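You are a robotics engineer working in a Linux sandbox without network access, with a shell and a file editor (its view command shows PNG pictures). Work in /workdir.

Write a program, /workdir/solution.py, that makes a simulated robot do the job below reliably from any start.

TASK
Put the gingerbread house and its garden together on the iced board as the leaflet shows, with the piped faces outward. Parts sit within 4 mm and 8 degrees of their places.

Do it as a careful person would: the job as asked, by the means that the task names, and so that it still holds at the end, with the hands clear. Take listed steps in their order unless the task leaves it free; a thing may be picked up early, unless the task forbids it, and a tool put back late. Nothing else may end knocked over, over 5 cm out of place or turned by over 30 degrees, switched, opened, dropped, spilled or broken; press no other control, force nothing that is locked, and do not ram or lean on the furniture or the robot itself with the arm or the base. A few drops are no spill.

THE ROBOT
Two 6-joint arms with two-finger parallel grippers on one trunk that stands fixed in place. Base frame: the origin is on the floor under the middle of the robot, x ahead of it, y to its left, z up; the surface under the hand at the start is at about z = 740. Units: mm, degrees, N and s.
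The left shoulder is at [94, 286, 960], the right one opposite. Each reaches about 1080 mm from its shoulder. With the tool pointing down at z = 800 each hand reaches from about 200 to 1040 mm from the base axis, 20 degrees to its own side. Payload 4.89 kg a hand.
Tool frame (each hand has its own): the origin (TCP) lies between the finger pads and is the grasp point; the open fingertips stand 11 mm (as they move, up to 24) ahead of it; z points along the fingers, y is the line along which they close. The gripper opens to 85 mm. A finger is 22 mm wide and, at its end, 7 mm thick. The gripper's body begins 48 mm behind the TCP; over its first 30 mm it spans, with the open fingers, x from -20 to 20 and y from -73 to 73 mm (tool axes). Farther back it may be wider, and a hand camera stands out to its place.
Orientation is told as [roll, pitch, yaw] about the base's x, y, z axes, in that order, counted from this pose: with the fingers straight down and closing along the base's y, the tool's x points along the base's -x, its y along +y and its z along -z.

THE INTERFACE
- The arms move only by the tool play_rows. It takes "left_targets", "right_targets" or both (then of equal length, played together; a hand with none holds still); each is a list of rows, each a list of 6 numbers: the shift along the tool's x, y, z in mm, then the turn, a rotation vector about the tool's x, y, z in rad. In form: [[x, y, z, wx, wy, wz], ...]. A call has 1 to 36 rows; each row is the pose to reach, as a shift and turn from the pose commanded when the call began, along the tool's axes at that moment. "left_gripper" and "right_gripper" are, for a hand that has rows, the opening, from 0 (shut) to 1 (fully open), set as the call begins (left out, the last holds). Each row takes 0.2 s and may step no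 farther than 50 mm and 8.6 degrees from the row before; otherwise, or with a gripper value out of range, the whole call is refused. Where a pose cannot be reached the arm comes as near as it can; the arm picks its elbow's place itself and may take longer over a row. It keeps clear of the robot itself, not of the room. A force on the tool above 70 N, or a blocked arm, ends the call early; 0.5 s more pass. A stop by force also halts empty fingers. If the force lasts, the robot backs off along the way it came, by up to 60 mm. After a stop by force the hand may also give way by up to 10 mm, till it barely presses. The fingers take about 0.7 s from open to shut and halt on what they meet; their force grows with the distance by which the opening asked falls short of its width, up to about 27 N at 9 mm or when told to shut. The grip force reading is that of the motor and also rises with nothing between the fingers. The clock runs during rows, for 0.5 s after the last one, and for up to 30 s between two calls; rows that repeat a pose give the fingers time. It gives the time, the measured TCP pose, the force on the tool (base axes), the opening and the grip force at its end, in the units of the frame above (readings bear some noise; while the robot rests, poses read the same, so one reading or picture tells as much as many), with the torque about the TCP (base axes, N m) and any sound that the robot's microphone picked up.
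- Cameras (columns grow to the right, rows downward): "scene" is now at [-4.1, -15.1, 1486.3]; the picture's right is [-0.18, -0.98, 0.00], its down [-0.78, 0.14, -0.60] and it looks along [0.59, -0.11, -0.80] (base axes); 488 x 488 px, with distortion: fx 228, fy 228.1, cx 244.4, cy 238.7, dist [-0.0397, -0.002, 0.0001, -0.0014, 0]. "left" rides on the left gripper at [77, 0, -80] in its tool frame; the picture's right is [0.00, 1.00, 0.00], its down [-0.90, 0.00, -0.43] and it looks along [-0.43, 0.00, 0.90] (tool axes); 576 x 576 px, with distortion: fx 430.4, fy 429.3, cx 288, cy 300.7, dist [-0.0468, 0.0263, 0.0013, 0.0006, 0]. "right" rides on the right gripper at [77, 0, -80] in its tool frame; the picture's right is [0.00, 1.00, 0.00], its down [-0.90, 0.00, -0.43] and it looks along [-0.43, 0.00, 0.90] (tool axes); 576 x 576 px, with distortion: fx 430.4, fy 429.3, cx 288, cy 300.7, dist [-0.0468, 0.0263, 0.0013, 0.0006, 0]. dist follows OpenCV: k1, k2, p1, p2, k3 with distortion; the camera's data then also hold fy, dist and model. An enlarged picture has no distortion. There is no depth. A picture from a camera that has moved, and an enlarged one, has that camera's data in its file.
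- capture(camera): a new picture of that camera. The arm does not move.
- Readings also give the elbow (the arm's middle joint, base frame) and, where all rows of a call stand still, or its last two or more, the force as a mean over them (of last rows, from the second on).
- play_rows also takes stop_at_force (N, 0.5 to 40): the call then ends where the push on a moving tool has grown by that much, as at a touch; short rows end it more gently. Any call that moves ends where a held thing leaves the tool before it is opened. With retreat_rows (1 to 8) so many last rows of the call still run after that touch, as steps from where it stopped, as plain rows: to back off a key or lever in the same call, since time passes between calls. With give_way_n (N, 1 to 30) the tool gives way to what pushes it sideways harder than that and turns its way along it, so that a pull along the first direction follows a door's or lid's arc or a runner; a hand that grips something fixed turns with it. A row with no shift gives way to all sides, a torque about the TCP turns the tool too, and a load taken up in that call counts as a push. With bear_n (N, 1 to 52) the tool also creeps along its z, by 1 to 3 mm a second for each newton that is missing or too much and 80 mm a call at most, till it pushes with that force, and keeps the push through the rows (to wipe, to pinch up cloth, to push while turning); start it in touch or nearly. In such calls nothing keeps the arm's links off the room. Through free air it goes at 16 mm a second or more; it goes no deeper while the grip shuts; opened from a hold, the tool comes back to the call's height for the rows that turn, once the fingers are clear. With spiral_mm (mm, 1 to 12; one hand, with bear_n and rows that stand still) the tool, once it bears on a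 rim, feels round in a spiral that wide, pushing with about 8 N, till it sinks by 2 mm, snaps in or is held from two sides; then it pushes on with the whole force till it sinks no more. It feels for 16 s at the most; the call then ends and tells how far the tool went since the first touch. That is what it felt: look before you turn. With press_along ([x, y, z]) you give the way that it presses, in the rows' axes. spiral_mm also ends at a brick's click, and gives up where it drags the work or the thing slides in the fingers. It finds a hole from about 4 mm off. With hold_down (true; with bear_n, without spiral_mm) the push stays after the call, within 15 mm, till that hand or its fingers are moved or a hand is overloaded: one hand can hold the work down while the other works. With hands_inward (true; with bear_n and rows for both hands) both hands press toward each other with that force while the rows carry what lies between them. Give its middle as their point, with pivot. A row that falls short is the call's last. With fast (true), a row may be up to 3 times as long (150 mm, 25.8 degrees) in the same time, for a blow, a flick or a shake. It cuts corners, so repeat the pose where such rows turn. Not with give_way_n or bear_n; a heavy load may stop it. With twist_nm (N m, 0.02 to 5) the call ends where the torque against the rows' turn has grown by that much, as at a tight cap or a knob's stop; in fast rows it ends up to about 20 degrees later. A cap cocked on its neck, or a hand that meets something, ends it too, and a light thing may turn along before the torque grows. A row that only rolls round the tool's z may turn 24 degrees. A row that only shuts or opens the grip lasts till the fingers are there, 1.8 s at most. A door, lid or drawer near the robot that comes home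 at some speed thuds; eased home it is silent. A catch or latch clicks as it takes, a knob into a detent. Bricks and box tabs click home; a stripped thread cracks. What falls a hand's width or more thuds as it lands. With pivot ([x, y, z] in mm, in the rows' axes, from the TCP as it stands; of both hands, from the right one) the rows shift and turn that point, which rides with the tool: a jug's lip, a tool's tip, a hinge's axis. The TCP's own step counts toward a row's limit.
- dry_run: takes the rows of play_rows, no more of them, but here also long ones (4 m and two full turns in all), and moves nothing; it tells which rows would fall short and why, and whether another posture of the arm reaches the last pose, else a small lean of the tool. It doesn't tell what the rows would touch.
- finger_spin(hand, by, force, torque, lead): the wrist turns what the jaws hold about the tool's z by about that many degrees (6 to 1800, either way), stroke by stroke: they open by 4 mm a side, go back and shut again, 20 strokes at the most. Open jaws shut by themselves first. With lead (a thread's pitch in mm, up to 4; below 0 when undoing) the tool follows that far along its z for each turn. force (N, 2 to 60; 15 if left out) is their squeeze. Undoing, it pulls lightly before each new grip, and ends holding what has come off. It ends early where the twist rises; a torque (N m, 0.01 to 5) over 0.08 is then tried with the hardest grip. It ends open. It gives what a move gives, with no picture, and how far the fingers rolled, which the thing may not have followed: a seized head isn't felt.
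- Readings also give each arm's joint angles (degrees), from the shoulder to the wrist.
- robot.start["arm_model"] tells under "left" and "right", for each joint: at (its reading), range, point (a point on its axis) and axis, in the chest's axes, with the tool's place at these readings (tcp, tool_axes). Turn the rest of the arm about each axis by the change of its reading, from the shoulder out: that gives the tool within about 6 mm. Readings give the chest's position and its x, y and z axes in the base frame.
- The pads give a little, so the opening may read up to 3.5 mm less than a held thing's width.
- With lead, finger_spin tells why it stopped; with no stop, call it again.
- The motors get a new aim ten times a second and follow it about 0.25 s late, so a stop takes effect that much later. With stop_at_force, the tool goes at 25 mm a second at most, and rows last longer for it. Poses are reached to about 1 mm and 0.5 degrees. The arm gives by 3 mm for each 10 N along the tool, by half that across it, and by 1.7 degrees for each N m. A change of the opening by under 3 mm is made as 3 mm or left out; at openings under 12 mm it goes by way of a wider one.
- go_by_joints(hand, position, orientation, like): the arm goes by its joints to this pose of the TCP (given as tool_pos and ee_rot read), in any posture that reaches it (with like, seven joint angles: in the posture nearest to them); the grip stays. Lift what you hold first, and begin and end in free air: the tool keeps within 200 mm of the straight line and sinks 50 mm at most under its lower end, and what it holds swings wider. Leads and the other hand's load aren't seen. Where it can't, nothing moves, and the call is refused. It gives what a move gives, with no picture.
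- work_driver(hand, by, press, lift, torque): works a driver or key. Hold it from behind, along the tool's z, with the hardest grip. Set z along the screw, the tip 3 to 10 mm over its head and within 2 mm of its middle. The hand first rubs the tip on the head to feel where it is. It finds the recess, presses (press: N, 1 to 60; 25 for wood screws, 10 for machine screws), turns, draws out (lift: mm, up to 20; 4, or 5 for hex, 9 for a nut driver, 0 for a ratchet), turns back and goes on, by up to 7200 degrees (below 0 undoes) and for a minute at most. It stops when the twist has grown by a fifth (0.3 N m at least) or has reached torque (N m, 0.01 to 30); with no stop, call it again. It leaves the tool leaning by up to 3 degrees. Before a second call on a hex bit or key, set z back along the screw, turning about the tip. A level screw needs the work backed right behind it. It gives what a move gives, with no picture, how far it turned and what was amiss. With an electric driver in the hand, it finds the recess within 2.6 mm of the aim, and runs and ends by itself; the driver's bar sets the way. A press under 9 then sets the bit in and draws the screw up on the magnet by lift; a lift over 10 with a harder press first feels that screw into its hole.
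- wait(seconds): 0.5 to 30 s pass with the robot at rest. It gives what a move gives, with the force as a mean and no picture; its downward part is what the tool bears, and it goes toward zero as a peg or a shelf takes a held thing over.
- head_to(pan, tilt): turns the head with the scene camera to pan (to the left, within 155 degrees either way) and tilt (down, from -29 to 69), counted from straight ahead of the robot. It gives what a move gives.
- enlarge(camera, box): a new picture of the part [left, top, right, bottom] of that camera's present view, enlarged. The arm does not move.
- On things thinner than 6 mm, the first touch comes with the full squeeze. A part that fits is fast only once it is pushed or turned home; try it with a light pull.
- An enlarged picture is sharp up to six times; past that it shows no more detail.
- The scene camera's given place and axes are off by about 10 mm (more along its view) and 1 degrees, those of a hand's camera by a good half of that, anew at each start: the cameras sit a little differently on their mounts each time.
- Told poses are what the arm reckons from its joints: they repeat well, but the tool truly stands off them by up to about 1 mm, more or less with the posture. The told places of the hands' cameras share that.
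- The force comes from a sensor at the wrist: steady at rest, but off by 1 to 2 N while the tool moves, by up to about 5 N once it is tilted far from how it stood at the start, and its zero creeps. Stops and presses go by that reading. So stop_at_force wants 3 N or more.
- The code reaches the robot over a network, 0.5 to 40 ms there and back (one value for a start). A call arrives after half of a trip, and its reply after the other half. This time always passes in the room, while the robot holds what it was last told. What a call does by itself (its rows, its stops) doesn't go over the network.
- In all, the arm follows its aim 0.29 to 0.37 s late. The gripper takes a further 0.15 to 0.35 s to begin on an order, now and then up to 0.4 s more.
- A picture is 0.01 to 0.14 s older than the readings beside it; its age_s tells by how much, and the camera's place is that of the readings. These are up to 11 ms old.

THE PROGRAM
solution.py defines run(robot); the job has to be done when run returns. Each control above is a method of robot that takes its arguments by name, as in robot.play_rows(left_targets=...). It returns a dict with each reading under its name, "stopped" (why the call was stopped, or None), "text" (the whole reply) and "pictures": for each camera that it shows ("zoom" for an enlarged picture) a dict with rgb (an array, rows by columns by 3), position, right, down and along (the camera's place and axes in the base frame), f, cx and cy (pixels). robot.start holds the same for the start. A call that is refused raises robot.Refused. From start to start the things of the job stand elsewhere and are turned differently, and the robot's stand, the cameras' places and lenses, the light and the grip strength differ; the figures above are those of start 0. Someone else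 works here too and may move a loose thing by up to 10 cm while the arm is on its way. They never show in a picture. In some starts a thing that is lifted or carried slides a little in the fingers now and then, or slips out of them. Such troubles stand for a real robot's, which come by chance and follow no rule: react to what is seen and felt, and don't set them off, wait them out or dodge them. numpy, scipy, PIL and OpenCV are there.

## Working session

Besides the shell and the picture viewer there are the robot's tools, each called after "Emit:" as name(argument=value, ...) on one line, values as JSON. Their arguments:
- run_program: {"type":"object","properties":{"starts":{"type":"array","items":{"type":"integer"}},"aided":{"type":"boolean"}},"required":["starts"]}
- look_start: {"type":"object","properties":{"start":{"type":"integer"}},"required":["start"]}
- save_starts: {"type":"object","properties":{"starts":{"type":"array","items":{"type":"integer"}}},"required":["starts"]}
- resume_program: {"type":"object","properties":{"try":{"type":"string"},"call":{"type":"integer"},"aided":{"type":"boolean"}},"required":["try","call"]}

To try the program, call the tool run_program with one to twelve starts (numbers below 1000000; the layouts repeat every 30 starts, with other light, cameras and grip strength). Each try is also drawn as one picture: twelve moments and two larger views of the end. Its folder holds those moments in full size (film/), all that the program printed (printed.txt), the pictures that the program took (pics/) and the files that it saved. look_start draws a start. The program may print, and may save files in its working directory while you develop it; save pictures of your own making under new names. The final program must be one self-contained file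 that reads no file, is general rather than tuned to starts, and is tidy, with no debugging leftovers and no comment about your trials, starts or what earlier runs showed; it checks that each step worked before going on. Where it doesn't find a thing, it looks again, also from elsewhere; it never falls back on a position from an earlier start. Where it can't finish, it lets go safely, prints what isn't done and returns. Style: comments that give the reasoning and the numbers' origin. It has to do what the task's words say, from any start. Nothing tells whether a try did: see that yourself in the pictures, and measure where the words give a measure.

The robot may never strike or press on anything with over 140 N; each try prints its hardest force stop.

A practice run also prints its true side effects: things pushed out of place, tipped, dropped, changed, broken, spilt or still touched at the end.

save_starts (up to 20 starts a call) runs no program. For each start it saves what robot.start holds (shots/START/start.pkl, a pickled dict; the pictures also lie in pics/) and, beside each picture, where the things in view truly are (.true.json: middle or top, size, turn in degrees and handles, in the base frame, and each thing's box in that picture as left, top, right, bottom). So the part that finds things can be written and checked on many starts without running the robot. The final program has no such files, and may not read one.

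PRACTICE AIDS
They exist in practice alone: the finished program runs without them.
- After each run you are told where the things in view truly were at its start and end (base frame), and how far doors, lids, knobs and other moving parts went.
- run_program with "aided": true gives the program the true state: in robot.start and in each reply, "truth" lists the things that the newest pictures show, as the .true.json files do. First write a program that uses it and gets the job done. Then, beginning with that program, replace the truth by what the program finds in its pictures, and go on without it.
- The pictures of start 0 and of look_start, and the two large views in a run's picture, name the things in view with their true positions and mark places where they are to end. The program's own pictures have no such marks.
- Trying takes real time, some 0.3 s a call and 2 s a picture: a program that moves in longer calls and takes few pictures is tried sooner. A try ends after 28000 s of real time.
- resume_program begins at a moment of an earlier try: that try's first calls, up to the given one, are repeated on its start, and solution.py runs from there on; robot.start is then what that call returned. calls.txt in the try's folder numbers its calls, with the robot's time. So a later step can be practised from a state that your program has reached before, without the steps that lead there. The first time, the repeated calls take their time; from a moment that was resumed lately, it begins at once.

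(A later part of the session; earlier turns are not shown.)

View /workdir/pics/a.png

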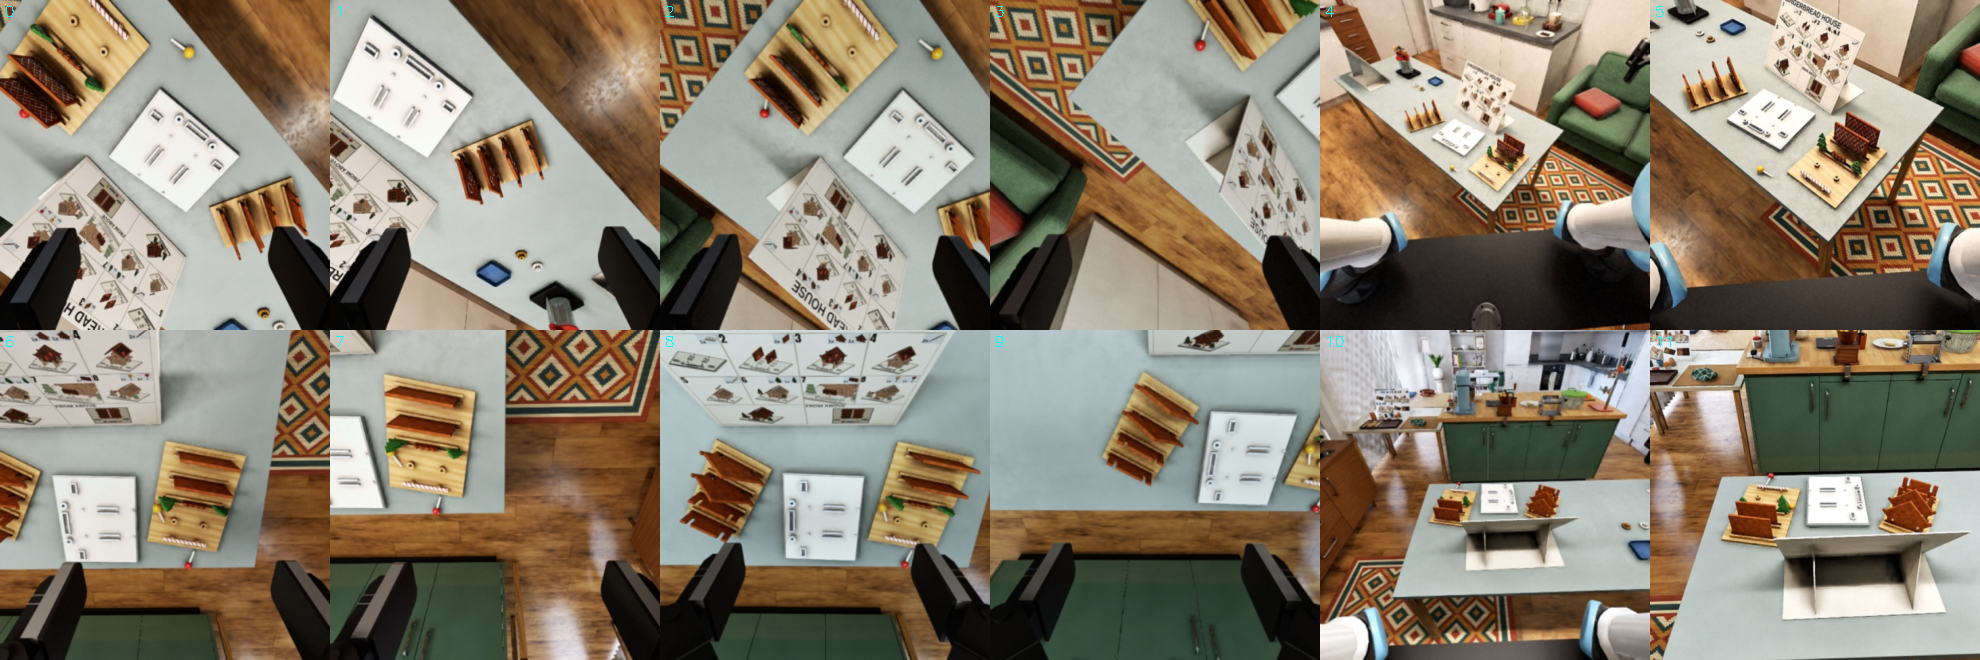

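```bash
cd /workdir; ls; wc -l src/*.py; cat src/a_geom.py src/b_model.py
```

```text
build.py
cal0.pkl
cal0.py
cal1.pkl
cal1.py
cal2.py
cal3.pkl
cal3.py
cal3_14_12.pkl
cal3_15_14.pkl
cal3_16_12.pkl
cal3_16_15.pkl
cal4.py
cal5.py
dev.py
diag.py
exp1.py
exp1b.py
exp2.py
exp3.py
geofit.py
leaf.py
lib0.py
mont.py
o1.txt
pics
planall.py
rect.py
runs
shots
solution.py
src
start0
tab.py
tw.py
v1.py
  156 src/a_geom.py
  171 src/b_model.py
  172 src/c_vision.py
  150 src/d_arm.py
  270 src/e_plan.py
   61 src/g_robot.py
  980 total
import collections
import functools
import heapq
import itertools

import cv2
import numpy as np
from scipy.spatial import ConvexHull
from scipy.spatial.transform import Rotation

# ------------------------------------------------------------------ geometry
# Lengths are in mm and angles in degrees. A pose is a 4 x 4 matrix.

X, Y, Z = np.eye(3)


def unit(v):
    v = np.asarray(v, float)
    return v / np.maximum(np.linalg.norm(v, axis=-1, keepdims=True), 1e-9)


def cross(a, b):
    """As numpy's, which is slow on small arrays."""
    return a[..., [1, 2, 0]] * b[..., [2, 0, 1]] - a[..., [2, 0, 1]] * b[..., [1, 2, 0]]


def frame(axes=np.eye(3), at=(0, 0, 0)):
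    pose = np.eye(4)
    pose[:3, :3], pose[:3, 3] = axes, at
    return pose


def shift(*v):
    return frame(at=np.ravel(v))


def turn(axis, angle):
    return frame(Rotation.from_rotvec(np.radians(angle) * np.asarray(axis, float)).as_matrix())


def inv(pose):
    return frame(pose[:3, :3].T, -pose[:3, :3].T @ pose[:3, 3])


def apply(pose, points):
    return np.asarray(points, float) @ pose[:3, :3].T + pose[:3, 3]


def from_step(v):
    """The pose of a shift (mm) and a rotation vector (rad)."""
    return frame(Rotation.from_rotvec(v[3:]).as_matrix(), v[:3])


def to_step(pose):
    return np.r_[pose[:3, 3], Rotation.from_matrix(pose[:3, :3]).as_rotvec()]


def gap(a, b):
    """Distance and angle between two poses."""
    step = to_step(inv(a) @ b)
    return np.linalg.norm(step[:3]), np.degrees(np.linalg.norm(step[3:]))


def heading(angle):
    return np.array([np.cos(np.radians(angle)), np.sin(np.radians(angle)), 0])


def bearing(v):
    return np.degrees(np.arctan2(v[1], v[0]))


class Solid:
    """A convex piece of one material: its face planes, and samples along its edges."""

    def __init__(self, corners, material, spacing=4.0, fitted=True):
        self.corners, self.material = np.array(corners, float), material
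        hull = ConvexHull(self.corners)
        self.planes = hull.equations[np.unique(hull.equations.round(5), axis=0, return_index=True)[1]]
        samples = []  # point, direction, and the normals of the two faces that meet there
        for i, face in enumerate(hull.simplices):
            for k, j in enumerate(hull.neighbors[i]):
                first, second = hull.equations[[i, j], :3]
                if fitted and i < j and first @ second < 0.9999:
                    a, b = self.corners[np.delete(face, k)]
                    n = max(1, round(np.linalg.norm(b - a) / spacing))
                    samples += [[a + (b - a) * (m + 0.5) / n, unit(b - a), first, second] for m in range(n)]
        self.edges = np.array(samples).reshape(-1, 4, 3)


def block(xs, ys, zs, material, **options):
    return Solid(list(itertools.product(xs, ys, zs)), material, **options)


def slab(outline, material, **options):
    """A piece of a biscuit: a convex outline in x and z, 7 mm thick along y."""
    return Solid([(x, y, z) for x, z in outline for y in (-3.5, 3.5)], material, **options)


def rod(a, b, radius, material, sides=16, **options):
    a, b = np.array(a, float), np.array(b, float)
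    u = unit(np.cross(b - a, [0.36, 0.48, 0.8]))
    v = unit(np.cross(b - a, u))
    angles = np.arange(sides) * 2 * np.pi / sides
    ring = radius * (np.outer(np.cos(angles), u) + np.outer(np.sin(angles), v))
    return Solid(np.r_[a + ring, b + ring], material, **options)


class Body:
    """A rigid thing. It rides on its carrier, if it has one; in a hand, its pose is in that tool's frame.

    Marks are thin solids that only lend their outlines to the fit and hide nothing.
    """

    def __init__(self, name, solids, marks=(), pose=None, hand=None):
        self.name, self.solids, self.local, self.hand, self.carrier = name, solids, pose, hand, None
        most = max(len(s.planes) for s in solids)
        self.planes = np.array([np.resize(s.planes, (most, 4)) for s in solids], np.float32)
        self.materials = np.array([s.material for s in solids], "U8")
        drawn = [*solids, *marks]
        self.edges = np.concatenate([s.edges for s in drawn])
        self.edge_materials = np.repeat([s.material for s in drawn], [len(s.edges) for s in drawn])
        self.corners = np.concatenate([s.corners for s in solids])
        self.middle = (self.corners.min(0) + self.corners.max(0)) / 2
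        self.half = self.corners.max(0) - self.middle
        self.radius = np.linalg.norm(self.corners - self.middle, axis=1).max()

    @property
    def pose(self):
        if self.carrier is None:
            return self.local
        return None if self.carrier.local is None else self.carrier.local @ self.local

    def set(self, pose, carrier=None, hand=None):
        self.local, self.carrier, self.hand = inv(carrier.pose) @ pose if carrier else pose, carrier, hand

    def distance(self, points):
        """How far points in the body's frame lie outside it; somewhat too little beside a sharp edge."""
        least = np.full(len(points), np.inf)
        for solid in self.solids:
            least = np.minimum(least, (solid.planes[:, :3] @ points.T + solid.planes[:, 3:]).max(0))
        return least

    def cast(self, origin, rays):
        """For unit rays in the body's frame: the distance to the first solid hit, and its material."""
        distance, material = np.full(len(rays), np.inf), np.full(len(rays), "", "U8")
        near = np.linalg.norm(np.cross(self.middle - origin, rays), axis=1) < self.radius
        if near.any():
            normals = self.planes[..., :3]
            height = (normals @ origin + self.planes[..., 3]).astype(np.float32)
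            rate = np.tensordot(rays[near].astype(np.float32), normals, (1, 2))
            t = -height / np.where(np.abs(rate) < 1e-7, 1e-7, rate)
            enter = np.where(rate <= -1e-7, t, 0).max(2)
            leave = np.where(rate > -1e-7, t, np.inf).min(2)
            enter = np.where(enter < leave, enter, np.inf)
            distance[near], material[near] = enter.min(1), self.materials[enter.argmin(1)]
        return distance, material


# -------------------------------------------------------------------- models
# Sizes were measured on enlarged pictures of the kit. Every thing has z up and its front (the piped face,
# the garden, the leaflet's print) toward -y; the origin is in the middle of its underside.

TABLE = 740.0
FLOOR = 16.0          # the top of the icing sheet over the table
RACK_FLOOR = 10.0
HOUSE = 30.0          # y of the house's middle on the board
GABLE_SLOT = 40.0     # the walls' slots lie this far either side of their middle
APEX = 124.8          # the gables' height; they slope at 45 degrees down to their hooks
ROOF = 94.0           # a roof's length down the slope
HOOK = 95.3           # from a gable's apex down the slope to the hook that stops the roof
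BALL = 11.5           # a lollipop's radius
STICK = 48.5          # from the middle of the ball to the tip of the stick
LYING = turn(Y, -80)  # a lollipop that rests on its ball and its tip, with the stick along x


def mirrored(outline):
    return [outline, [(-x, z) for x, z in outline]]


def rectangle(left, right, bottom, top):
    return [(left, bottom), (right, bottom), (right, top), (left, top)]


def wall_solids():
    pieces = [rectangle(-60, 60, 0, 34.5), [(-35.7, 34.5), (35.7, 34.5), (35.7, 66), (33.4, 70), (-33.4, 70), (-35.7, 66)],
              *mirrored([(44.3, 34.5), (60, 34.5), (60, 70), (46.6, 70), (44.3, 66)])]
    return [slab(piece, "biscuit", spacing=2.5) for piece in pieces]


def gable_solids():
    pieces = [[(-33.4, 0), (33.4, 0), (35.7, 4), (35.7, 35.8), (-35.7, 35.8), (-35.7, 4)],
              *mirrored([(46.6, 0), (58, 0), (58, 35.8), (44.3, 35.8), (44.3, 4)]),
              [(-58, 35.8), (58, 35.8), (73.4, 51.4), (0, APEX), (-73.4, 51.4)],
              *mirrored([(67.4, 57.4), (73.4, 51.4), (79, 57.1), (73, 63.1)])]
    return [slab(piece, "biscuit", spacing=2.5) for piece in pieces]


def roof_solids():
    return [slab(rectangle(-65, 65, 0, ROOF), "biscuit", spacing=2.5)]


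def tree_solids(height):
    tier = (height - 14) / 3
    pieces = [rectangle(-9.5, 9.5, 0, 14)]
    for i, (lower, upper) in enumerate(((23, 10.4), (17.8, 6.7), (12.7, 0.05))):
        z = 14 + i * tier
        pieces.append([(-lower, z), (lower, z), (upper, z + tier), (-upper, z + tier)])
    return [slab(piece, "green", spacing=2) for piece in pieces]


def fence_solids():
    pickets = [[(x - 7, 0), (x + 7, 0), (x + 7, 30), (x, 36), (x - 7, 30)] for x in (-21, -7, 7, 21)]
    return [slab(picket, "biscuit", spacing=2) for picket in pickets]


def candy_solids():
    """The candy stick; its origin is in its middle."""
    return [rod((-60, 0, 0), (60, 0, 0), 5, "sugar", spacing=2)]


def lollipop_solids(colour):
    """A lollipop; its origin is in the middle of the ball, and the stick points along -z."""
    k = np.arange(150) + 0.5
    height, angle = 1 - 2 * k / len(k), k * np.pi * (3 - 5 ** 0.5)
    ball = np.c_[np.sqrt(1 - height ** 2) * np.cos(angle), np.sqrt(1 - height ** 2) * np.sin(angle), height]
    return [Solid(ball * (BALL + 0.1), colour), rod((0, 0, -STICK), (0, 0, 1 - BALL), 3, "sugar", spacing=1.5)]


def piped(a, b, width):
    """A round-topped ridge of icing on the board; only its long edges are sharp enough to fit."""
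    a, b = np.array([*a, 0.0]), np.array([*b, 0.0])
    across, radius = np.cross(Z, unit(b - a)), width / 2
    profile = [(-radius, FLOOR), (radius, FLOOR)]
    profile += [(radius * np.cos(t), 26.5 - radius + radius * np.sin(t)) for t in np.linspace(0, np.pi, 9)]
    ridge = Solid([end + across * x + Z * z for end in (a, b) for x, z in profile], "icing", spacing=3)
    ridge.edges = ridge.edges[np.abs(ridge.edges[:, 1] @ unit(b - a)) > 0.99]
    return ridge


def disc(x, y, z, radius, material):
    return rod((x, y, z - 0.02), (x, y, z), radius, material, sides=24)


def make_board():
    solids = [block((-130, 130), (-105, 105), (0, FLOOR), "board", fitted=False)]
    marks = [block((-127.8, 127.8), (-102.8, 102.8), (FLOOR - 0.02, FLOOR), "bright")]
    for x, y, half in ((-100, -50, 14), (100, -50, 14), (0, -82, 31.5)):  # sockets of the trees and the fence
        for side in (-1, 1):
            solids.append(piped((x - half + 4, y + side * 6.7), (x + half - 4, y + side * 6.7), 4.6))
            solids.append(piped((x + side * half, y - 6), (x + side * half, y + 6), 4.6))
    for side, other in itertools.product((-1, 1), repeat=2):  # the walls' grooves, and the beads at their ends
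        x = side * 40 + other * 7.1
        solids.append(piped((x, HOUSE - 26), (x, HOUSE + 26), 5.5))
        y = HOUSE + other * 65.2
        solids.append(rod((side * 40, y, FLOOR), (side * 40, y, 22), 4, "icing", sides=12))
    for x in (-53, 53):  # the lollipops' sockets
        solids.append(rod((x, -80, FLOOR), (x, -80, 28.4), 10, "icing", fitted=False))
        marks += [disc(x, -80, 30, 10, "rim"), disc(x, -80, 28.5, 3.4, "hole")]
    return Body("board", solids, marks)


class Rack(Body):
    """A wooden base with a pair of rails along x for each slot."""

    def __init__(self, name, half_x, half_y, half_rail, slots, solids=(), marks=()):
        rails = [block((-half_rail, half_rail), (y + side * 4.6, y + side * 10.6), (RACK_FLOOR, 22), "wood",
                       fitted=False) for y in slots for side in (-1, 1)]
        super().__init__(name, [block((-half_x, half_x), (-half_y, half_y), (0, RACK_FLOOR), "wood"), *rails, *solids],
                         marks)
        self.slots = slots


def make_house_rack():
    return Rack("house rack", 75, 115, 65, (-90, -30, 30, 90))


def make_garden_rack():
    solids, marks = [], []
    for side in (-1, 1):  # two holders for lollipops, and the candy stick's cradle
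        solids.append(rod((side * 40, -60, RACK_FLOOR), (side * 40, -60, 23), 9, "wood", fitted=False))
        marks += [disc(side * 40, -60, 24, 9, "rim"), disc(side * 40, -60, 23.2, 3.45, "hole")]
        solids.append(block((side * 31, side * 39), (-125, -105), (RACK_FLOOR, 25), "wood", fitted=False))
    return Rack("garden rack", 100, 140, 75, (0, 60, 120), solids, marks)


def make_leaflet():
    profile = [(-96, 0), (-93, 0), (54, 262), (55.5, 264.5), (57.5, 264.5), (58.5, 262)]
    panel = Solid([(x, y, z) for x in (-210, 210) for y, z in profile], "paper", 8)
    props = [Solid([(x + d, y, z) for d in (-1, 1) for y, z in ((-90, 2), (70, 2), (30, 212))], "paper", fitted=False)
             for x in (-126, 126)]
    return Body("leaflet", [panel, block((-210, 210), (-96, 96), (0, 1.5), "paper", spacing=8), *props])


class Part(Body):
    """A piece of the kit: where its rack holds it at first, and where the leaflet puts it on the board."""

    def __init__(self, name, kind, solids, rack=None, racked=None, place=None):
        super().__init__(name, solids, pose=racked)
        self.kind, self.carrier, self.place = kind, rack, place


def make_parts(house_rack, garden_rack):
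    """The parts in the order of the leaflet's steps 2 to 8. Left and right are as seen from the garden."""
    def slot(x, y):
        return shift(x, y, RACK_FLOOR)

    def stand(x, y, angle=0):
        return shift(x, y, FLOOR) @ turn(Z, angle)

    def slope(side):
        return shift(0, HOUSE, FLOOR + APEX) @ turn(Z, 90 * side) @ turn(X, -45) @ shift(0, -3.5, -HOOK)

    ridge = shift(0, HOUSE, FLOOR + APEX + (5 + ROOF - HOOK) * 2 ** 0.5) @ turn(Z, 90)  # in the V between the roofs' edges
    return [
        Part("right wall", "wall", wall_solids(), house_rack, slot(0, -90), stand(40, HOUSE, 90)),
        Part("left wall", "wall", wall_solids(), house_rack, slot(0, -30), stand(-40, HOUSE, -90)),
        Part("door gable", "gable", gable_solids(), house_rack, slot(0, 30), stand(0, HOUSE - GABLE_SLOT)),
        Part("window gable", "gable", gable_solids(), house_rack, slot(0, 90), stand(0, HOUSE + GABLE_SLOT, 180)),
        Part("right roof", "roof", roof_solids(), garden_rack, slot(0, 60), slope(1)),
        Part("left roof", "roof", roof_solids(), garden_rack, slot(0, 120), slope(-1)),
        Part("candy stick", "candy", candy_solids(), garden_rack, shift(0, -115, 25), ridge),
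        Part("tall tree", "tree", tree_solids(88), garden_rack, slot(-70, 0), stand(-100, -50)),
        Part("short tree", "tree", tree_solids(60), garden_rack, slot(70, 0), stand(100, -50)),
        Part("fence", "fence", fence_solids(), garden_rack, slot(0, 0), stand(0, -82)),
        Part("red lollipop", "lollipop", lollipop_solids("red"), place=shift(-53, -80, FLOOR + STICK)),
        Part("yellow lollipop", "lollipop", lollipop_solids("yellow"), place=shift(53, -80, FLOOR + STICK)),
    ]
```

```bash
cd /workdir; cat src/c_vision.py src/d_arm.py
```

```text
# -------------------------------------------------------------------- vision
# Things are found by laying their models' outlines on the edges in the pictures.


def ratio(a, b):
    return (a - b) / (a + b + 12.0)  # the 12 keeps grain in dark places from counting as colour


# For each material: a picture feature that is higher on it than beside it, and the least step that counts.
CUES = {
    "biscuit": (lambda c: ratio(c[..., 0], c[..., 1]), 0.07),
    "green": (lambda c: ratio(c[..., 1], c[..., 0]), 0.07),
    "wood": (lambda c: ratio(c[..., 0], c[..., 2]), 0.08),
    "red": (lambda c: ratio(c[..., 0], c[..., 1]), 0.12),
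    "yellow": (lambda c: ratio(c[..., 1], c[..., 2]), 0.08),
    "sugar": (lambda c: np.log(c[..., 2] + 12), 0.08),
    "bright": (lambda c: np.log(c.mean(-1) + 12), 0.04),
    "hole": (lambda c: -np.log(c.mean(-1) + 12), 0.1),
    "finger": (lambda c: -np.log(c.mean(-1) + 12), 0.3),
}


class Shot:
    """One picture, freed of distortion, with the places of its camera, the tools and the fingers in view."""

    def __init__(self, camera, picture):
        self.camera, self.tools, self.fingers = camera, {}, []
        axes = np.array([picture["right"], picture["down"], picture["along"]], float).T
        self.told = frame(Rotation.from_matrix(axes).as_matrix(), picture["position"])
        self.f, self.centre = picture["f"], np.array([picture["cx"], picture["cy"]], float)
        rgb = np.ascontiguousarray(picture["rgb"])
        if "dist" in picture:
            lens = np.array([[self.f, 0, picture["cx"]], [0, picture["fy"], picture["cy"]], [0, 0, 1]])
            pinhole = lens.copy()
            pinhole[1, 1] = self.f
            rgb = cv2.undistort(rgb, lens, np.asarray(picture["dist"], float), None, pinhole)
        self.rgb = cv2.GaussianBlur(rgb.astype(np.float32), (0, 0), 0.7)
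        self.size = np.array(rgb.shape[1::-1])

    def pixels(self, points):
        """Pixels of points given in the camera's frame."""
        return points[..., :2] / np.maximum(points[..., 2:], 1.0) * self.f + self.centre

    def rays(self, pixels):
        flat = (np.asarray(pixels, float) - self.centre) / self.f
        return unit(np.concatenate([flat, np.ones_like(flat[..., :1])], -1))

    def shows(self, pixels, margin=0):
        return np.all((pixels >= margin) & (pixels <= self.size - 1 - margin), -1)

    def colours(self, pixels):
        """Colours at an array (rows, columns, 2) of pixels."""
        at = pixels.astype(np.float32)
        return cv2.remap(self.rgb, at[..., 0], at[..., 1], cv2.INTER_CUBIC, borderMode=cv2.BORDER_REPLICATE).clip(0)


class Sight:
    """What the cameras can tell about the bodies, given each camera's error on its mount."""

    def __init__(self, bodies):
        self.mounts = {camera: np.eye(4) for camera in ("scene", "left", "right")}
        self.bodies = bodies

    def eye(self, shot):
        return shot.told @ self.mounts[shot.camera]

    def seen_from(self, shot, body):
        """The body's pose in the camera's frame."""
        return inv(self.eye(shot)) @ (shot.tools[body.hand] @ body.pose if body.hand else body.pose)

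    def cast(self, shot, rays, without=()):
        distance, material = np.full(len(rays), np.inf), np.full(len(rays), "", "U8")
        for body in self.bodies + shot.fingers:
            if body.pose is not None and body not in without:
                back = inv(self.seen_from(shot, body))
                d, m = body.cast(back[:3, 3], rays @ back[:3, :3].T)
                material, distance = np.where(d < distance, m, material), np.minimum(d, distance)
        return distance, material

    def outline(self, shot, body):
        """The visible samples of a body's outline: points on the body, outward picture normals, materials."""
        pose = self.seen_from(shot, body)
        points = apply(pose, body.edges[:, 0])
        along, first, second = np.moveaxis(body.edges[:, 1:] @ pose[:3, :3].T, 1, 0)
        sight = unit(points)
        keep = (np.sum(first * sight, 1) * np.sum(second * sight, 1) < 0) & (points[:, 2] > 20)
        keep &= (np.abs(np.sum(along * sight, 1)) < 0.97) & shot.shows(shot.pixels(points), 6)
        points, along, sight, material = points[keep], along[keep], sight[keep], body.edge_materials[keep]
        across = np.cross(along, sight)
        across *= np.sign(np.sum(across * (first + second)[keep], 1))[:, None]
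        normals, pixels = unit(across[:, :2]), shot.pixels(points)
        depth = np.linalg.norm(points, axis=1)
        probes = np.concatenate([pixels + normals * offset for offset in (-2, 0, 3)])
        distance, hit = (a.reshape(3, -1) for a in self.cast(shot, shot.rays(probes)))
        # The edge must not be hidden, nor lie against more of its own material (a joint between two pieces).
        clear = (distance[1] > depth - 1.5) & ((distance[0] > depth - 12) | (hit[0] == material))
        clear &= (distance[2] > depth - 6) & (hit[2] != material)
        return body.edges[keep, 0][clear], normals[clear], material[clear]

    def match(self, shot, body, outline, reach):
        """For an outline's samples: the pixel of the matching edge within `reach` pixels, and whether there is one."""
        points, normals, material = outline
        pixels = shot.pixels(apply(self.seen_from(shot, body), points))
        if not len(points):
            return points, normals, pixels, np.zeros(0, bool)
        offsets = np.arange(-reach - 3, reach + 3.1, 0.5)
        line = pixels[:, None] + normals[:, None] * offsets[:, None]
        beside = normals[:, None, ::-1] * (1, -1)
        profile = np.mean([shot.colours(line + beside * k) for k in (-1, 0, 1)], 0)
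        slope = np.linalg.norm(profile[:, 7:-5] - profile[:, 5:-7], axis=2)
        score = np.where(slope > 4, slope, 0)
        for name, (feature, least) in CUES.items():
            rows = material == name
            if rows.any():
                value = feature(profile[rows])
                step = (value[:, :-12] + value[:, 2:-10] - value[:, 10:-2] - value[:, 12:]) / 2
                score[rows] = np.where(step > least, np.sqrt(score[rows]) * np.minimum(step, 4 * least), 0)
        offsets = offsets[6:-6]
        peak = np.zeros_like(score, bool)
        peak[:, 1:-1] = (slope[:, 1:-1] >= slope[:, :-2]) & (slope[:, 1:-1] > slope[:, 2:])
        score = score * peak * np.exp(-0.5 * (offsets / reach) ** 2) * shot.shows(line[:, 6:-6], 3)
        best = score.argmax(1).clip(1, len(offsets) - 2)
        before, top, after = (slope[np.arange(len(best)), best + k] for k in (-1, 0, 1))
        fine = offsets[best] + 0.25 * (before - after) / np.minimum(before - 2 * top + after, -1e-6)
        found = score.max(1) > 0
        return points, normals, pixels + normals * np.where(found, fine, 0)[:, None], found

    def fit(self, shots, bodies, free, reaches=(10, 6, 3, 2)):
        """Move bodies and camera mounts until the bodies' outlines lie on the edges in the shots.

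        `free` maps a body or a camera's name to the spread expected along and about its own three axes (0 holds
        it). A body takes along what it carries. Returns, per body, the share of its outline that was matched.
        """
        pairs = [(shot, body) for shot in shots for body in bodies if body.name != "fingers" or body in shot.fingers]
        keys = list(free)
        spread = np.array([np.r_[free[k][:3], np.radians(free[k][3:])] for k in keys]).ravel()
        prior = [self.mounts[k] if isinstance(k, str) else k.local for k in keys]
        state, outlines, hits = np.zeros(len(spread)), None, {}
        for reach in reaches:
            if outlines is None or reach > 2:
                outlines = [self.outline(shot, body) for shot, body in pairs]
            matches = [self.match(*pair, outline, reach) for pair, outline in zip(pairs, outlines)]
            for _ in range(4):
                normal, pull = np.eye(len(state)), -state / np.maximum(spread, 1e-12)
                hits = {body: [] for body in bodies}
                for (shot, body), (points, normals, targets, found) in zip(pairs, matches):
                    if not len(points):
                        continue
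                    seen = apply(self.seen_from(shot, body), points)
                    miss = np.sum((targets - shot.pixels(seen)) * normals, 1)
                    hits[body] += list(found & (np.abs(miss) < 1.5))
                    slope = np.c_[normals, -np.sum(normals * seen[:, :2], 1) / seen[:, 2]] * shot.f / seen[:, 2:]
                    rows = np.zeros((len(points), len(state)))
                    for key in {body, body.carrier, shot.camera} & set(keys):
                        back = np.eye(4) if key == shot.camera else inv(self.seen_from(shot, key))
                        own = slope @ back[:3, :3].T * (-1 if key == shot.camera else 1)
                        rows[:, 6 * keys.index(key):][:, :6] = np.c_[own, cross(apply(back, seen), own)]
                    rows *= spread
                    # Neighbouring samples err alike, so each counts as if it were off by 2 pixels.
                    weight = found / (1 + (miss / max(0.7, reach / 4)) ** 2) / 2.0 ** 2
                    normal += rows.T @ (rows * weight[:, None])
                    pull += rows.T @ (weight * miss)
                state += spread * np.linalg.solve(normal, pull)
                for i, key in enumerate(keys):
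                    moved = prior[i] @ from_step(state[6 * i:6 * i + 6])
                    if isinstance(key, str):
                        self.mounts[key] = moved
                    else:
                        key.local = moved
        return {body: np.sum(hit) / max(len(hit), 12) for body, hit in hits.items()}


# ---------------------------------------------------------- arms and grippers
# Link lengths are those of robot.start["arm_model"]; the joint that never moves is left out.

HANDS = ("left", "right")
UPPER_ARM, FOREARM, WRIST, HAND_LENGTH, OFFSET = 425.0, 392.0, 100.0, 242.0, 134.0
DOWN = np.diag([-1.0, 1.0, -1.0])  # the tool's axes at roll = pitch = yaw = 0
# Inside the joints' ranges, and clear of the stretched elbow and the straight wrist, where the arm is hard to steer.
JOINT_LOW = np.array([-120, -60, 8, -55, 22, -173.5])
JOINT_HIGH = np.array([120, 105, 150, 200, 158, 173.5])
# The hand camera in the tool frame: the picture's right, down and view, and its place.
CAMERA = frame(np.array([[0, 1, 0], [-0.9018, 0, -0.4322], [-0.4322, 0, 0.9018]]).T, (76.9, 0, -79.1))


def shoulder_of(hand):
    return np.array([60.0, -420.0 if hand == "right" else 420.0, 960.0])


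def dot(a, b):
    return np.einsum("...i,...i", a, b)


def joints_for(hand, tools):
    """Joint angles (..., 6) with the elbow up for tool poses (..., 4, 4); NaN where the arm is too short."""
    side = 1 if hand == "right" else -1
    x, z = tools[..., :3, 0], tools[..., :3, 2]
    wrist = tools[..., :3, 3] - HAND_LENGTH * z - shoulder_of(hand)
    with np.errstate(invalid="ignore"):
        swing = np.arctan2(wrist[..., 1], wrist[..., 0])
        swing = swing - np.arcsin(OFFSET * side / np.linalg.norm(wrist[..., :2], axis=-1))
        out = np.stack([np.cos(swing), np.sin(swing), 0 * swing], -1)
        across = cross(Z, out)
        link = unit(cross(z, across))
        forearm_end = wrist - WRIST * link
        far, high = dot(forearm_end, out), forearm_end[..., 2]
        elbow = np.arccos((far ** 2 + high ** 2 - UPPER_ARM ** 2 - FOREARM ** 2) / (2 * UPPER_ARM * FOREARM))
    lift = np.arctan2(far, high) - np.arctan2(FOREARM * np.sin(elbow), UPPER_ARM + FOREARM * np.cos(elbow))
    nod = lift + elbow - np.arctan2(-link[..., 2], dot(link, out))
    lean = np.arccos(np.clip(side * dot(z, across), -1, 1))
    roll = side * np.arctan2(-dot(x, cross(z, link)), -dot(x, link))
    return np.degrees(np.stack([side * swing, lift, elbow, nod, lean, roll], -1))


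def in_range(joints):
    return np.all((joints >= JOINT_LOW) & (joints <= JOINT_HIGH), -1)


def skeleton(hand, joints):
    """Tool poses, and the arm's links as (start, end, radius), for joint angles (..., 6)."""
    side = 1 if hand == "right" else -1
    swing, lift, elbow, nod, lean, roll = np.moveaxis(np.radians(joints)[..., None], -2, 0)
    out = np.cos(swing) * X + np.sin(side * swing) * Y
    across = side * cross(Z, out)
    pitch = lift + elbow - nod
    link = out * np.cos(pitch) - Z * np.sin(pitch)
    z = across * np.cos(lean) - (Z * np.cos(pitch) + out * np.sin(pitch)) * np.sin(lean)
    x = -link * np.cos(roll) - cross(z, link) * np.sin(side * roll)
    root = shoulder_of(hand) + 0 * out
    bend = root + UPPER_ARM * (out * np.sin(lift) + Z * np.cos(lift))
    end = bend + FOREARM * (out * np.sin(lift + elbow) + Z * np.cos(lift + elbow))
    wrist = end + OFFSET * across + WRIST * link
    tools = np.tile(np.eye(4), (*x.shape[:-1], 1, 1))
    tools[..., :3, :] = np.stack([x, cross(z, x), z, wrist + HAND_LENGTH * z], -1)
    links = [(root + 138 * across, bend + 138 * across, 50), (bend + 147 * across, bend + 27 * across, 58),
             (bend + 7 * across, end + 7 * across, 39), (end - 13 * across, end + OFFSET * across, 41),
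             (end + OFFSET * across - 20 * link, wrist, 41), (wrist - 20 * z, wrist + 105 * z, 41)]
    return tools, links


def tip_reach(opening):
    """How far the fingertips stand ahead of the TCP: they swing on 57.5 mm links, from 11 when open to 24."""
    return np.sqrt(57.5 ** 2 - (opening / 2 - 5.7) ** 2) - 33.1


@functools.lru_cache(None)
def fingers(hand, opening):
    """Both fingers with their links, as measured on pictures of one hand taken by the other."""
    def bar(a, b, half_width):
        return [(x, y + 6.5 * np.cos(t), z + 6.5 * np.sin(t))
                for x in (-half_width, half_width) for y, z in (a, b) for t in np.arange(8) * np.pi / 4]

    face, tip, crank = opening / 2, tip_reach(opening), np.radians(39 - 45.8 * opening / 85)
    knuckle = (30.6 + 31.7 * np.cos(crank), -83.5 + 31.7 * np.sin(crank))
    bone = ((7.5, 7, 6), (7.5, 12.5, 8), (13.5, 31, 48), (13.5, 31, 56), (13.5, 2, 50))
    finger = [list(itertools.product((-11, 11), (face, face + 7), (tip - 37.5, tip))),
              [(side * x, face + y, tip - z) for x, y, z in bone for side in (-1, 1)],
              bar((face + 25.5, tip - 51), knuckle, 14), bar((13.2, -77.5), (face + 7.5, tip - 44.5), 19.5),
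              bar((30.6, -83.5), knuckle, 6)]
    solids = [Solid(np.multiply(piece, (1, side, 1)), "finger", fitted=False) for piece in finger for side in (-1, 1)]
    return Body("fingers", solids, pose=np.eye(4), hand=hand)


@functools.lru_cache(None)
def gripper(opening):
    """The fingers with the palm, the plug on its one side, the camera on the other, and the wrist's flange."""
    pieces = [[(x, side * y, z) for x in (-16, 16) for side in (-1, 1) for y, z in ((14, -48), (43, -78), (38, -100))],
              list(itertools.product((-56, -30), (-17, 17), (-121, -83))),
              [(x, y, z) for y in (-14, 14) for x, z in ((86, -83), (62, -94), (37, -126), (73, -118), (98, -105))]]
    solids = [Solid(piece, "finger") for piece in pieces] + [rod((0, 0, -100), (0, 0, -165), 39, "finger")]
    return Body("gripper", fingers("left", opening).solids + solids)


@functools.lru_cache(None)
def skin(body):
    """Points about 6 mm apart on a body's surface, with all its corners."""
    points = [body.corners]
    for solid in body.solids:
        for a, b, c in solid.corners[ConvexHull(solid.corners).simplices]:
            u, v = np.meshgrid(*(np.linspace(0, 1, int(np.linalg.norm(p - a) / 3) + 2) for p in (b, c)))
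            points.append((a + u[..., None] * (b - a) + v[..., None] * (c - a))[u + v <= 1.001])
    points = np.concatenate(points)
    kept = np.unique(np.round(points / 6), axis=0, return_index=True)[1]
    return points[np.union1d(kept, np.arange(len(body.corners)))]


def clearance(points, radius, bodies, far):
    """The least gap of balls of a radius (one, or one each) to the table and the bodies, up to `far`."""
    radius = np.broadcast_to(radius, points.shape[:-1]).ravel()
    points = np.ascontiguousarray(points.reshape(-1, 3).T)  # numpy is much faster along rows
    least = min(far, np.min(points[2] - radius) - TABLE)
    if not bodies:
        return least
    poses = np.array([body.pose for body in bodies])
    middles = np.einsum("nij,nj->ni", poses[:, :3, :3], [body.middle for body in bodies]) + poses[:, :3, 3]
    spans = np.einsum("nij,nj->ni", np.abs(poses[:, :3, :3]), [body.half for body in bodies])
    apart = np.maximum(points.min(1) - middles - spans, middles - spans - points.max(1)).max(1) - radius.max()
    for i in np.argsort(apart):
        if apart[i] >= least or least < -3:
            break
        body, local = bodies[i], poses[i, :3, :3].T @ (points - poses[i, :3, 3:])
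        near = (np.abs(local - body.middle[:, None]) - body.half[:, None]).max(0) - radius < least
        if near.any():
            least = min(least, np.min(body.distance(local[:, near].T) - radius[near]))
    return least


def arm_clearance(hand, joints, bodies, far):
    """The least gap of an arm's links, taken as strings of balls, for joint angles (n, 6)."""
    centres, radii = [], []
    for (start, end, radius), count in zip(skeleton(hand, joints)[1], (16, 6, 20, 8, 6, 6)):
        centres.append(start[:, None] + (end - start)[:, None] * np.linspace(0, 1, count)[:, None])
        radii += [radius] * count
    return clearance(np.concatenate(centres, 1), np.array(radii), bodies, far)


def swept(points, poses):
    """Points (m, 3) as they stand at each of some poses (n, 4, 4)."""
    poses = np.asarray(poses)
    return points @ poses[:, :3, :3].transpose(0, 2, 1) + poses[:, None, :3, 3]
```

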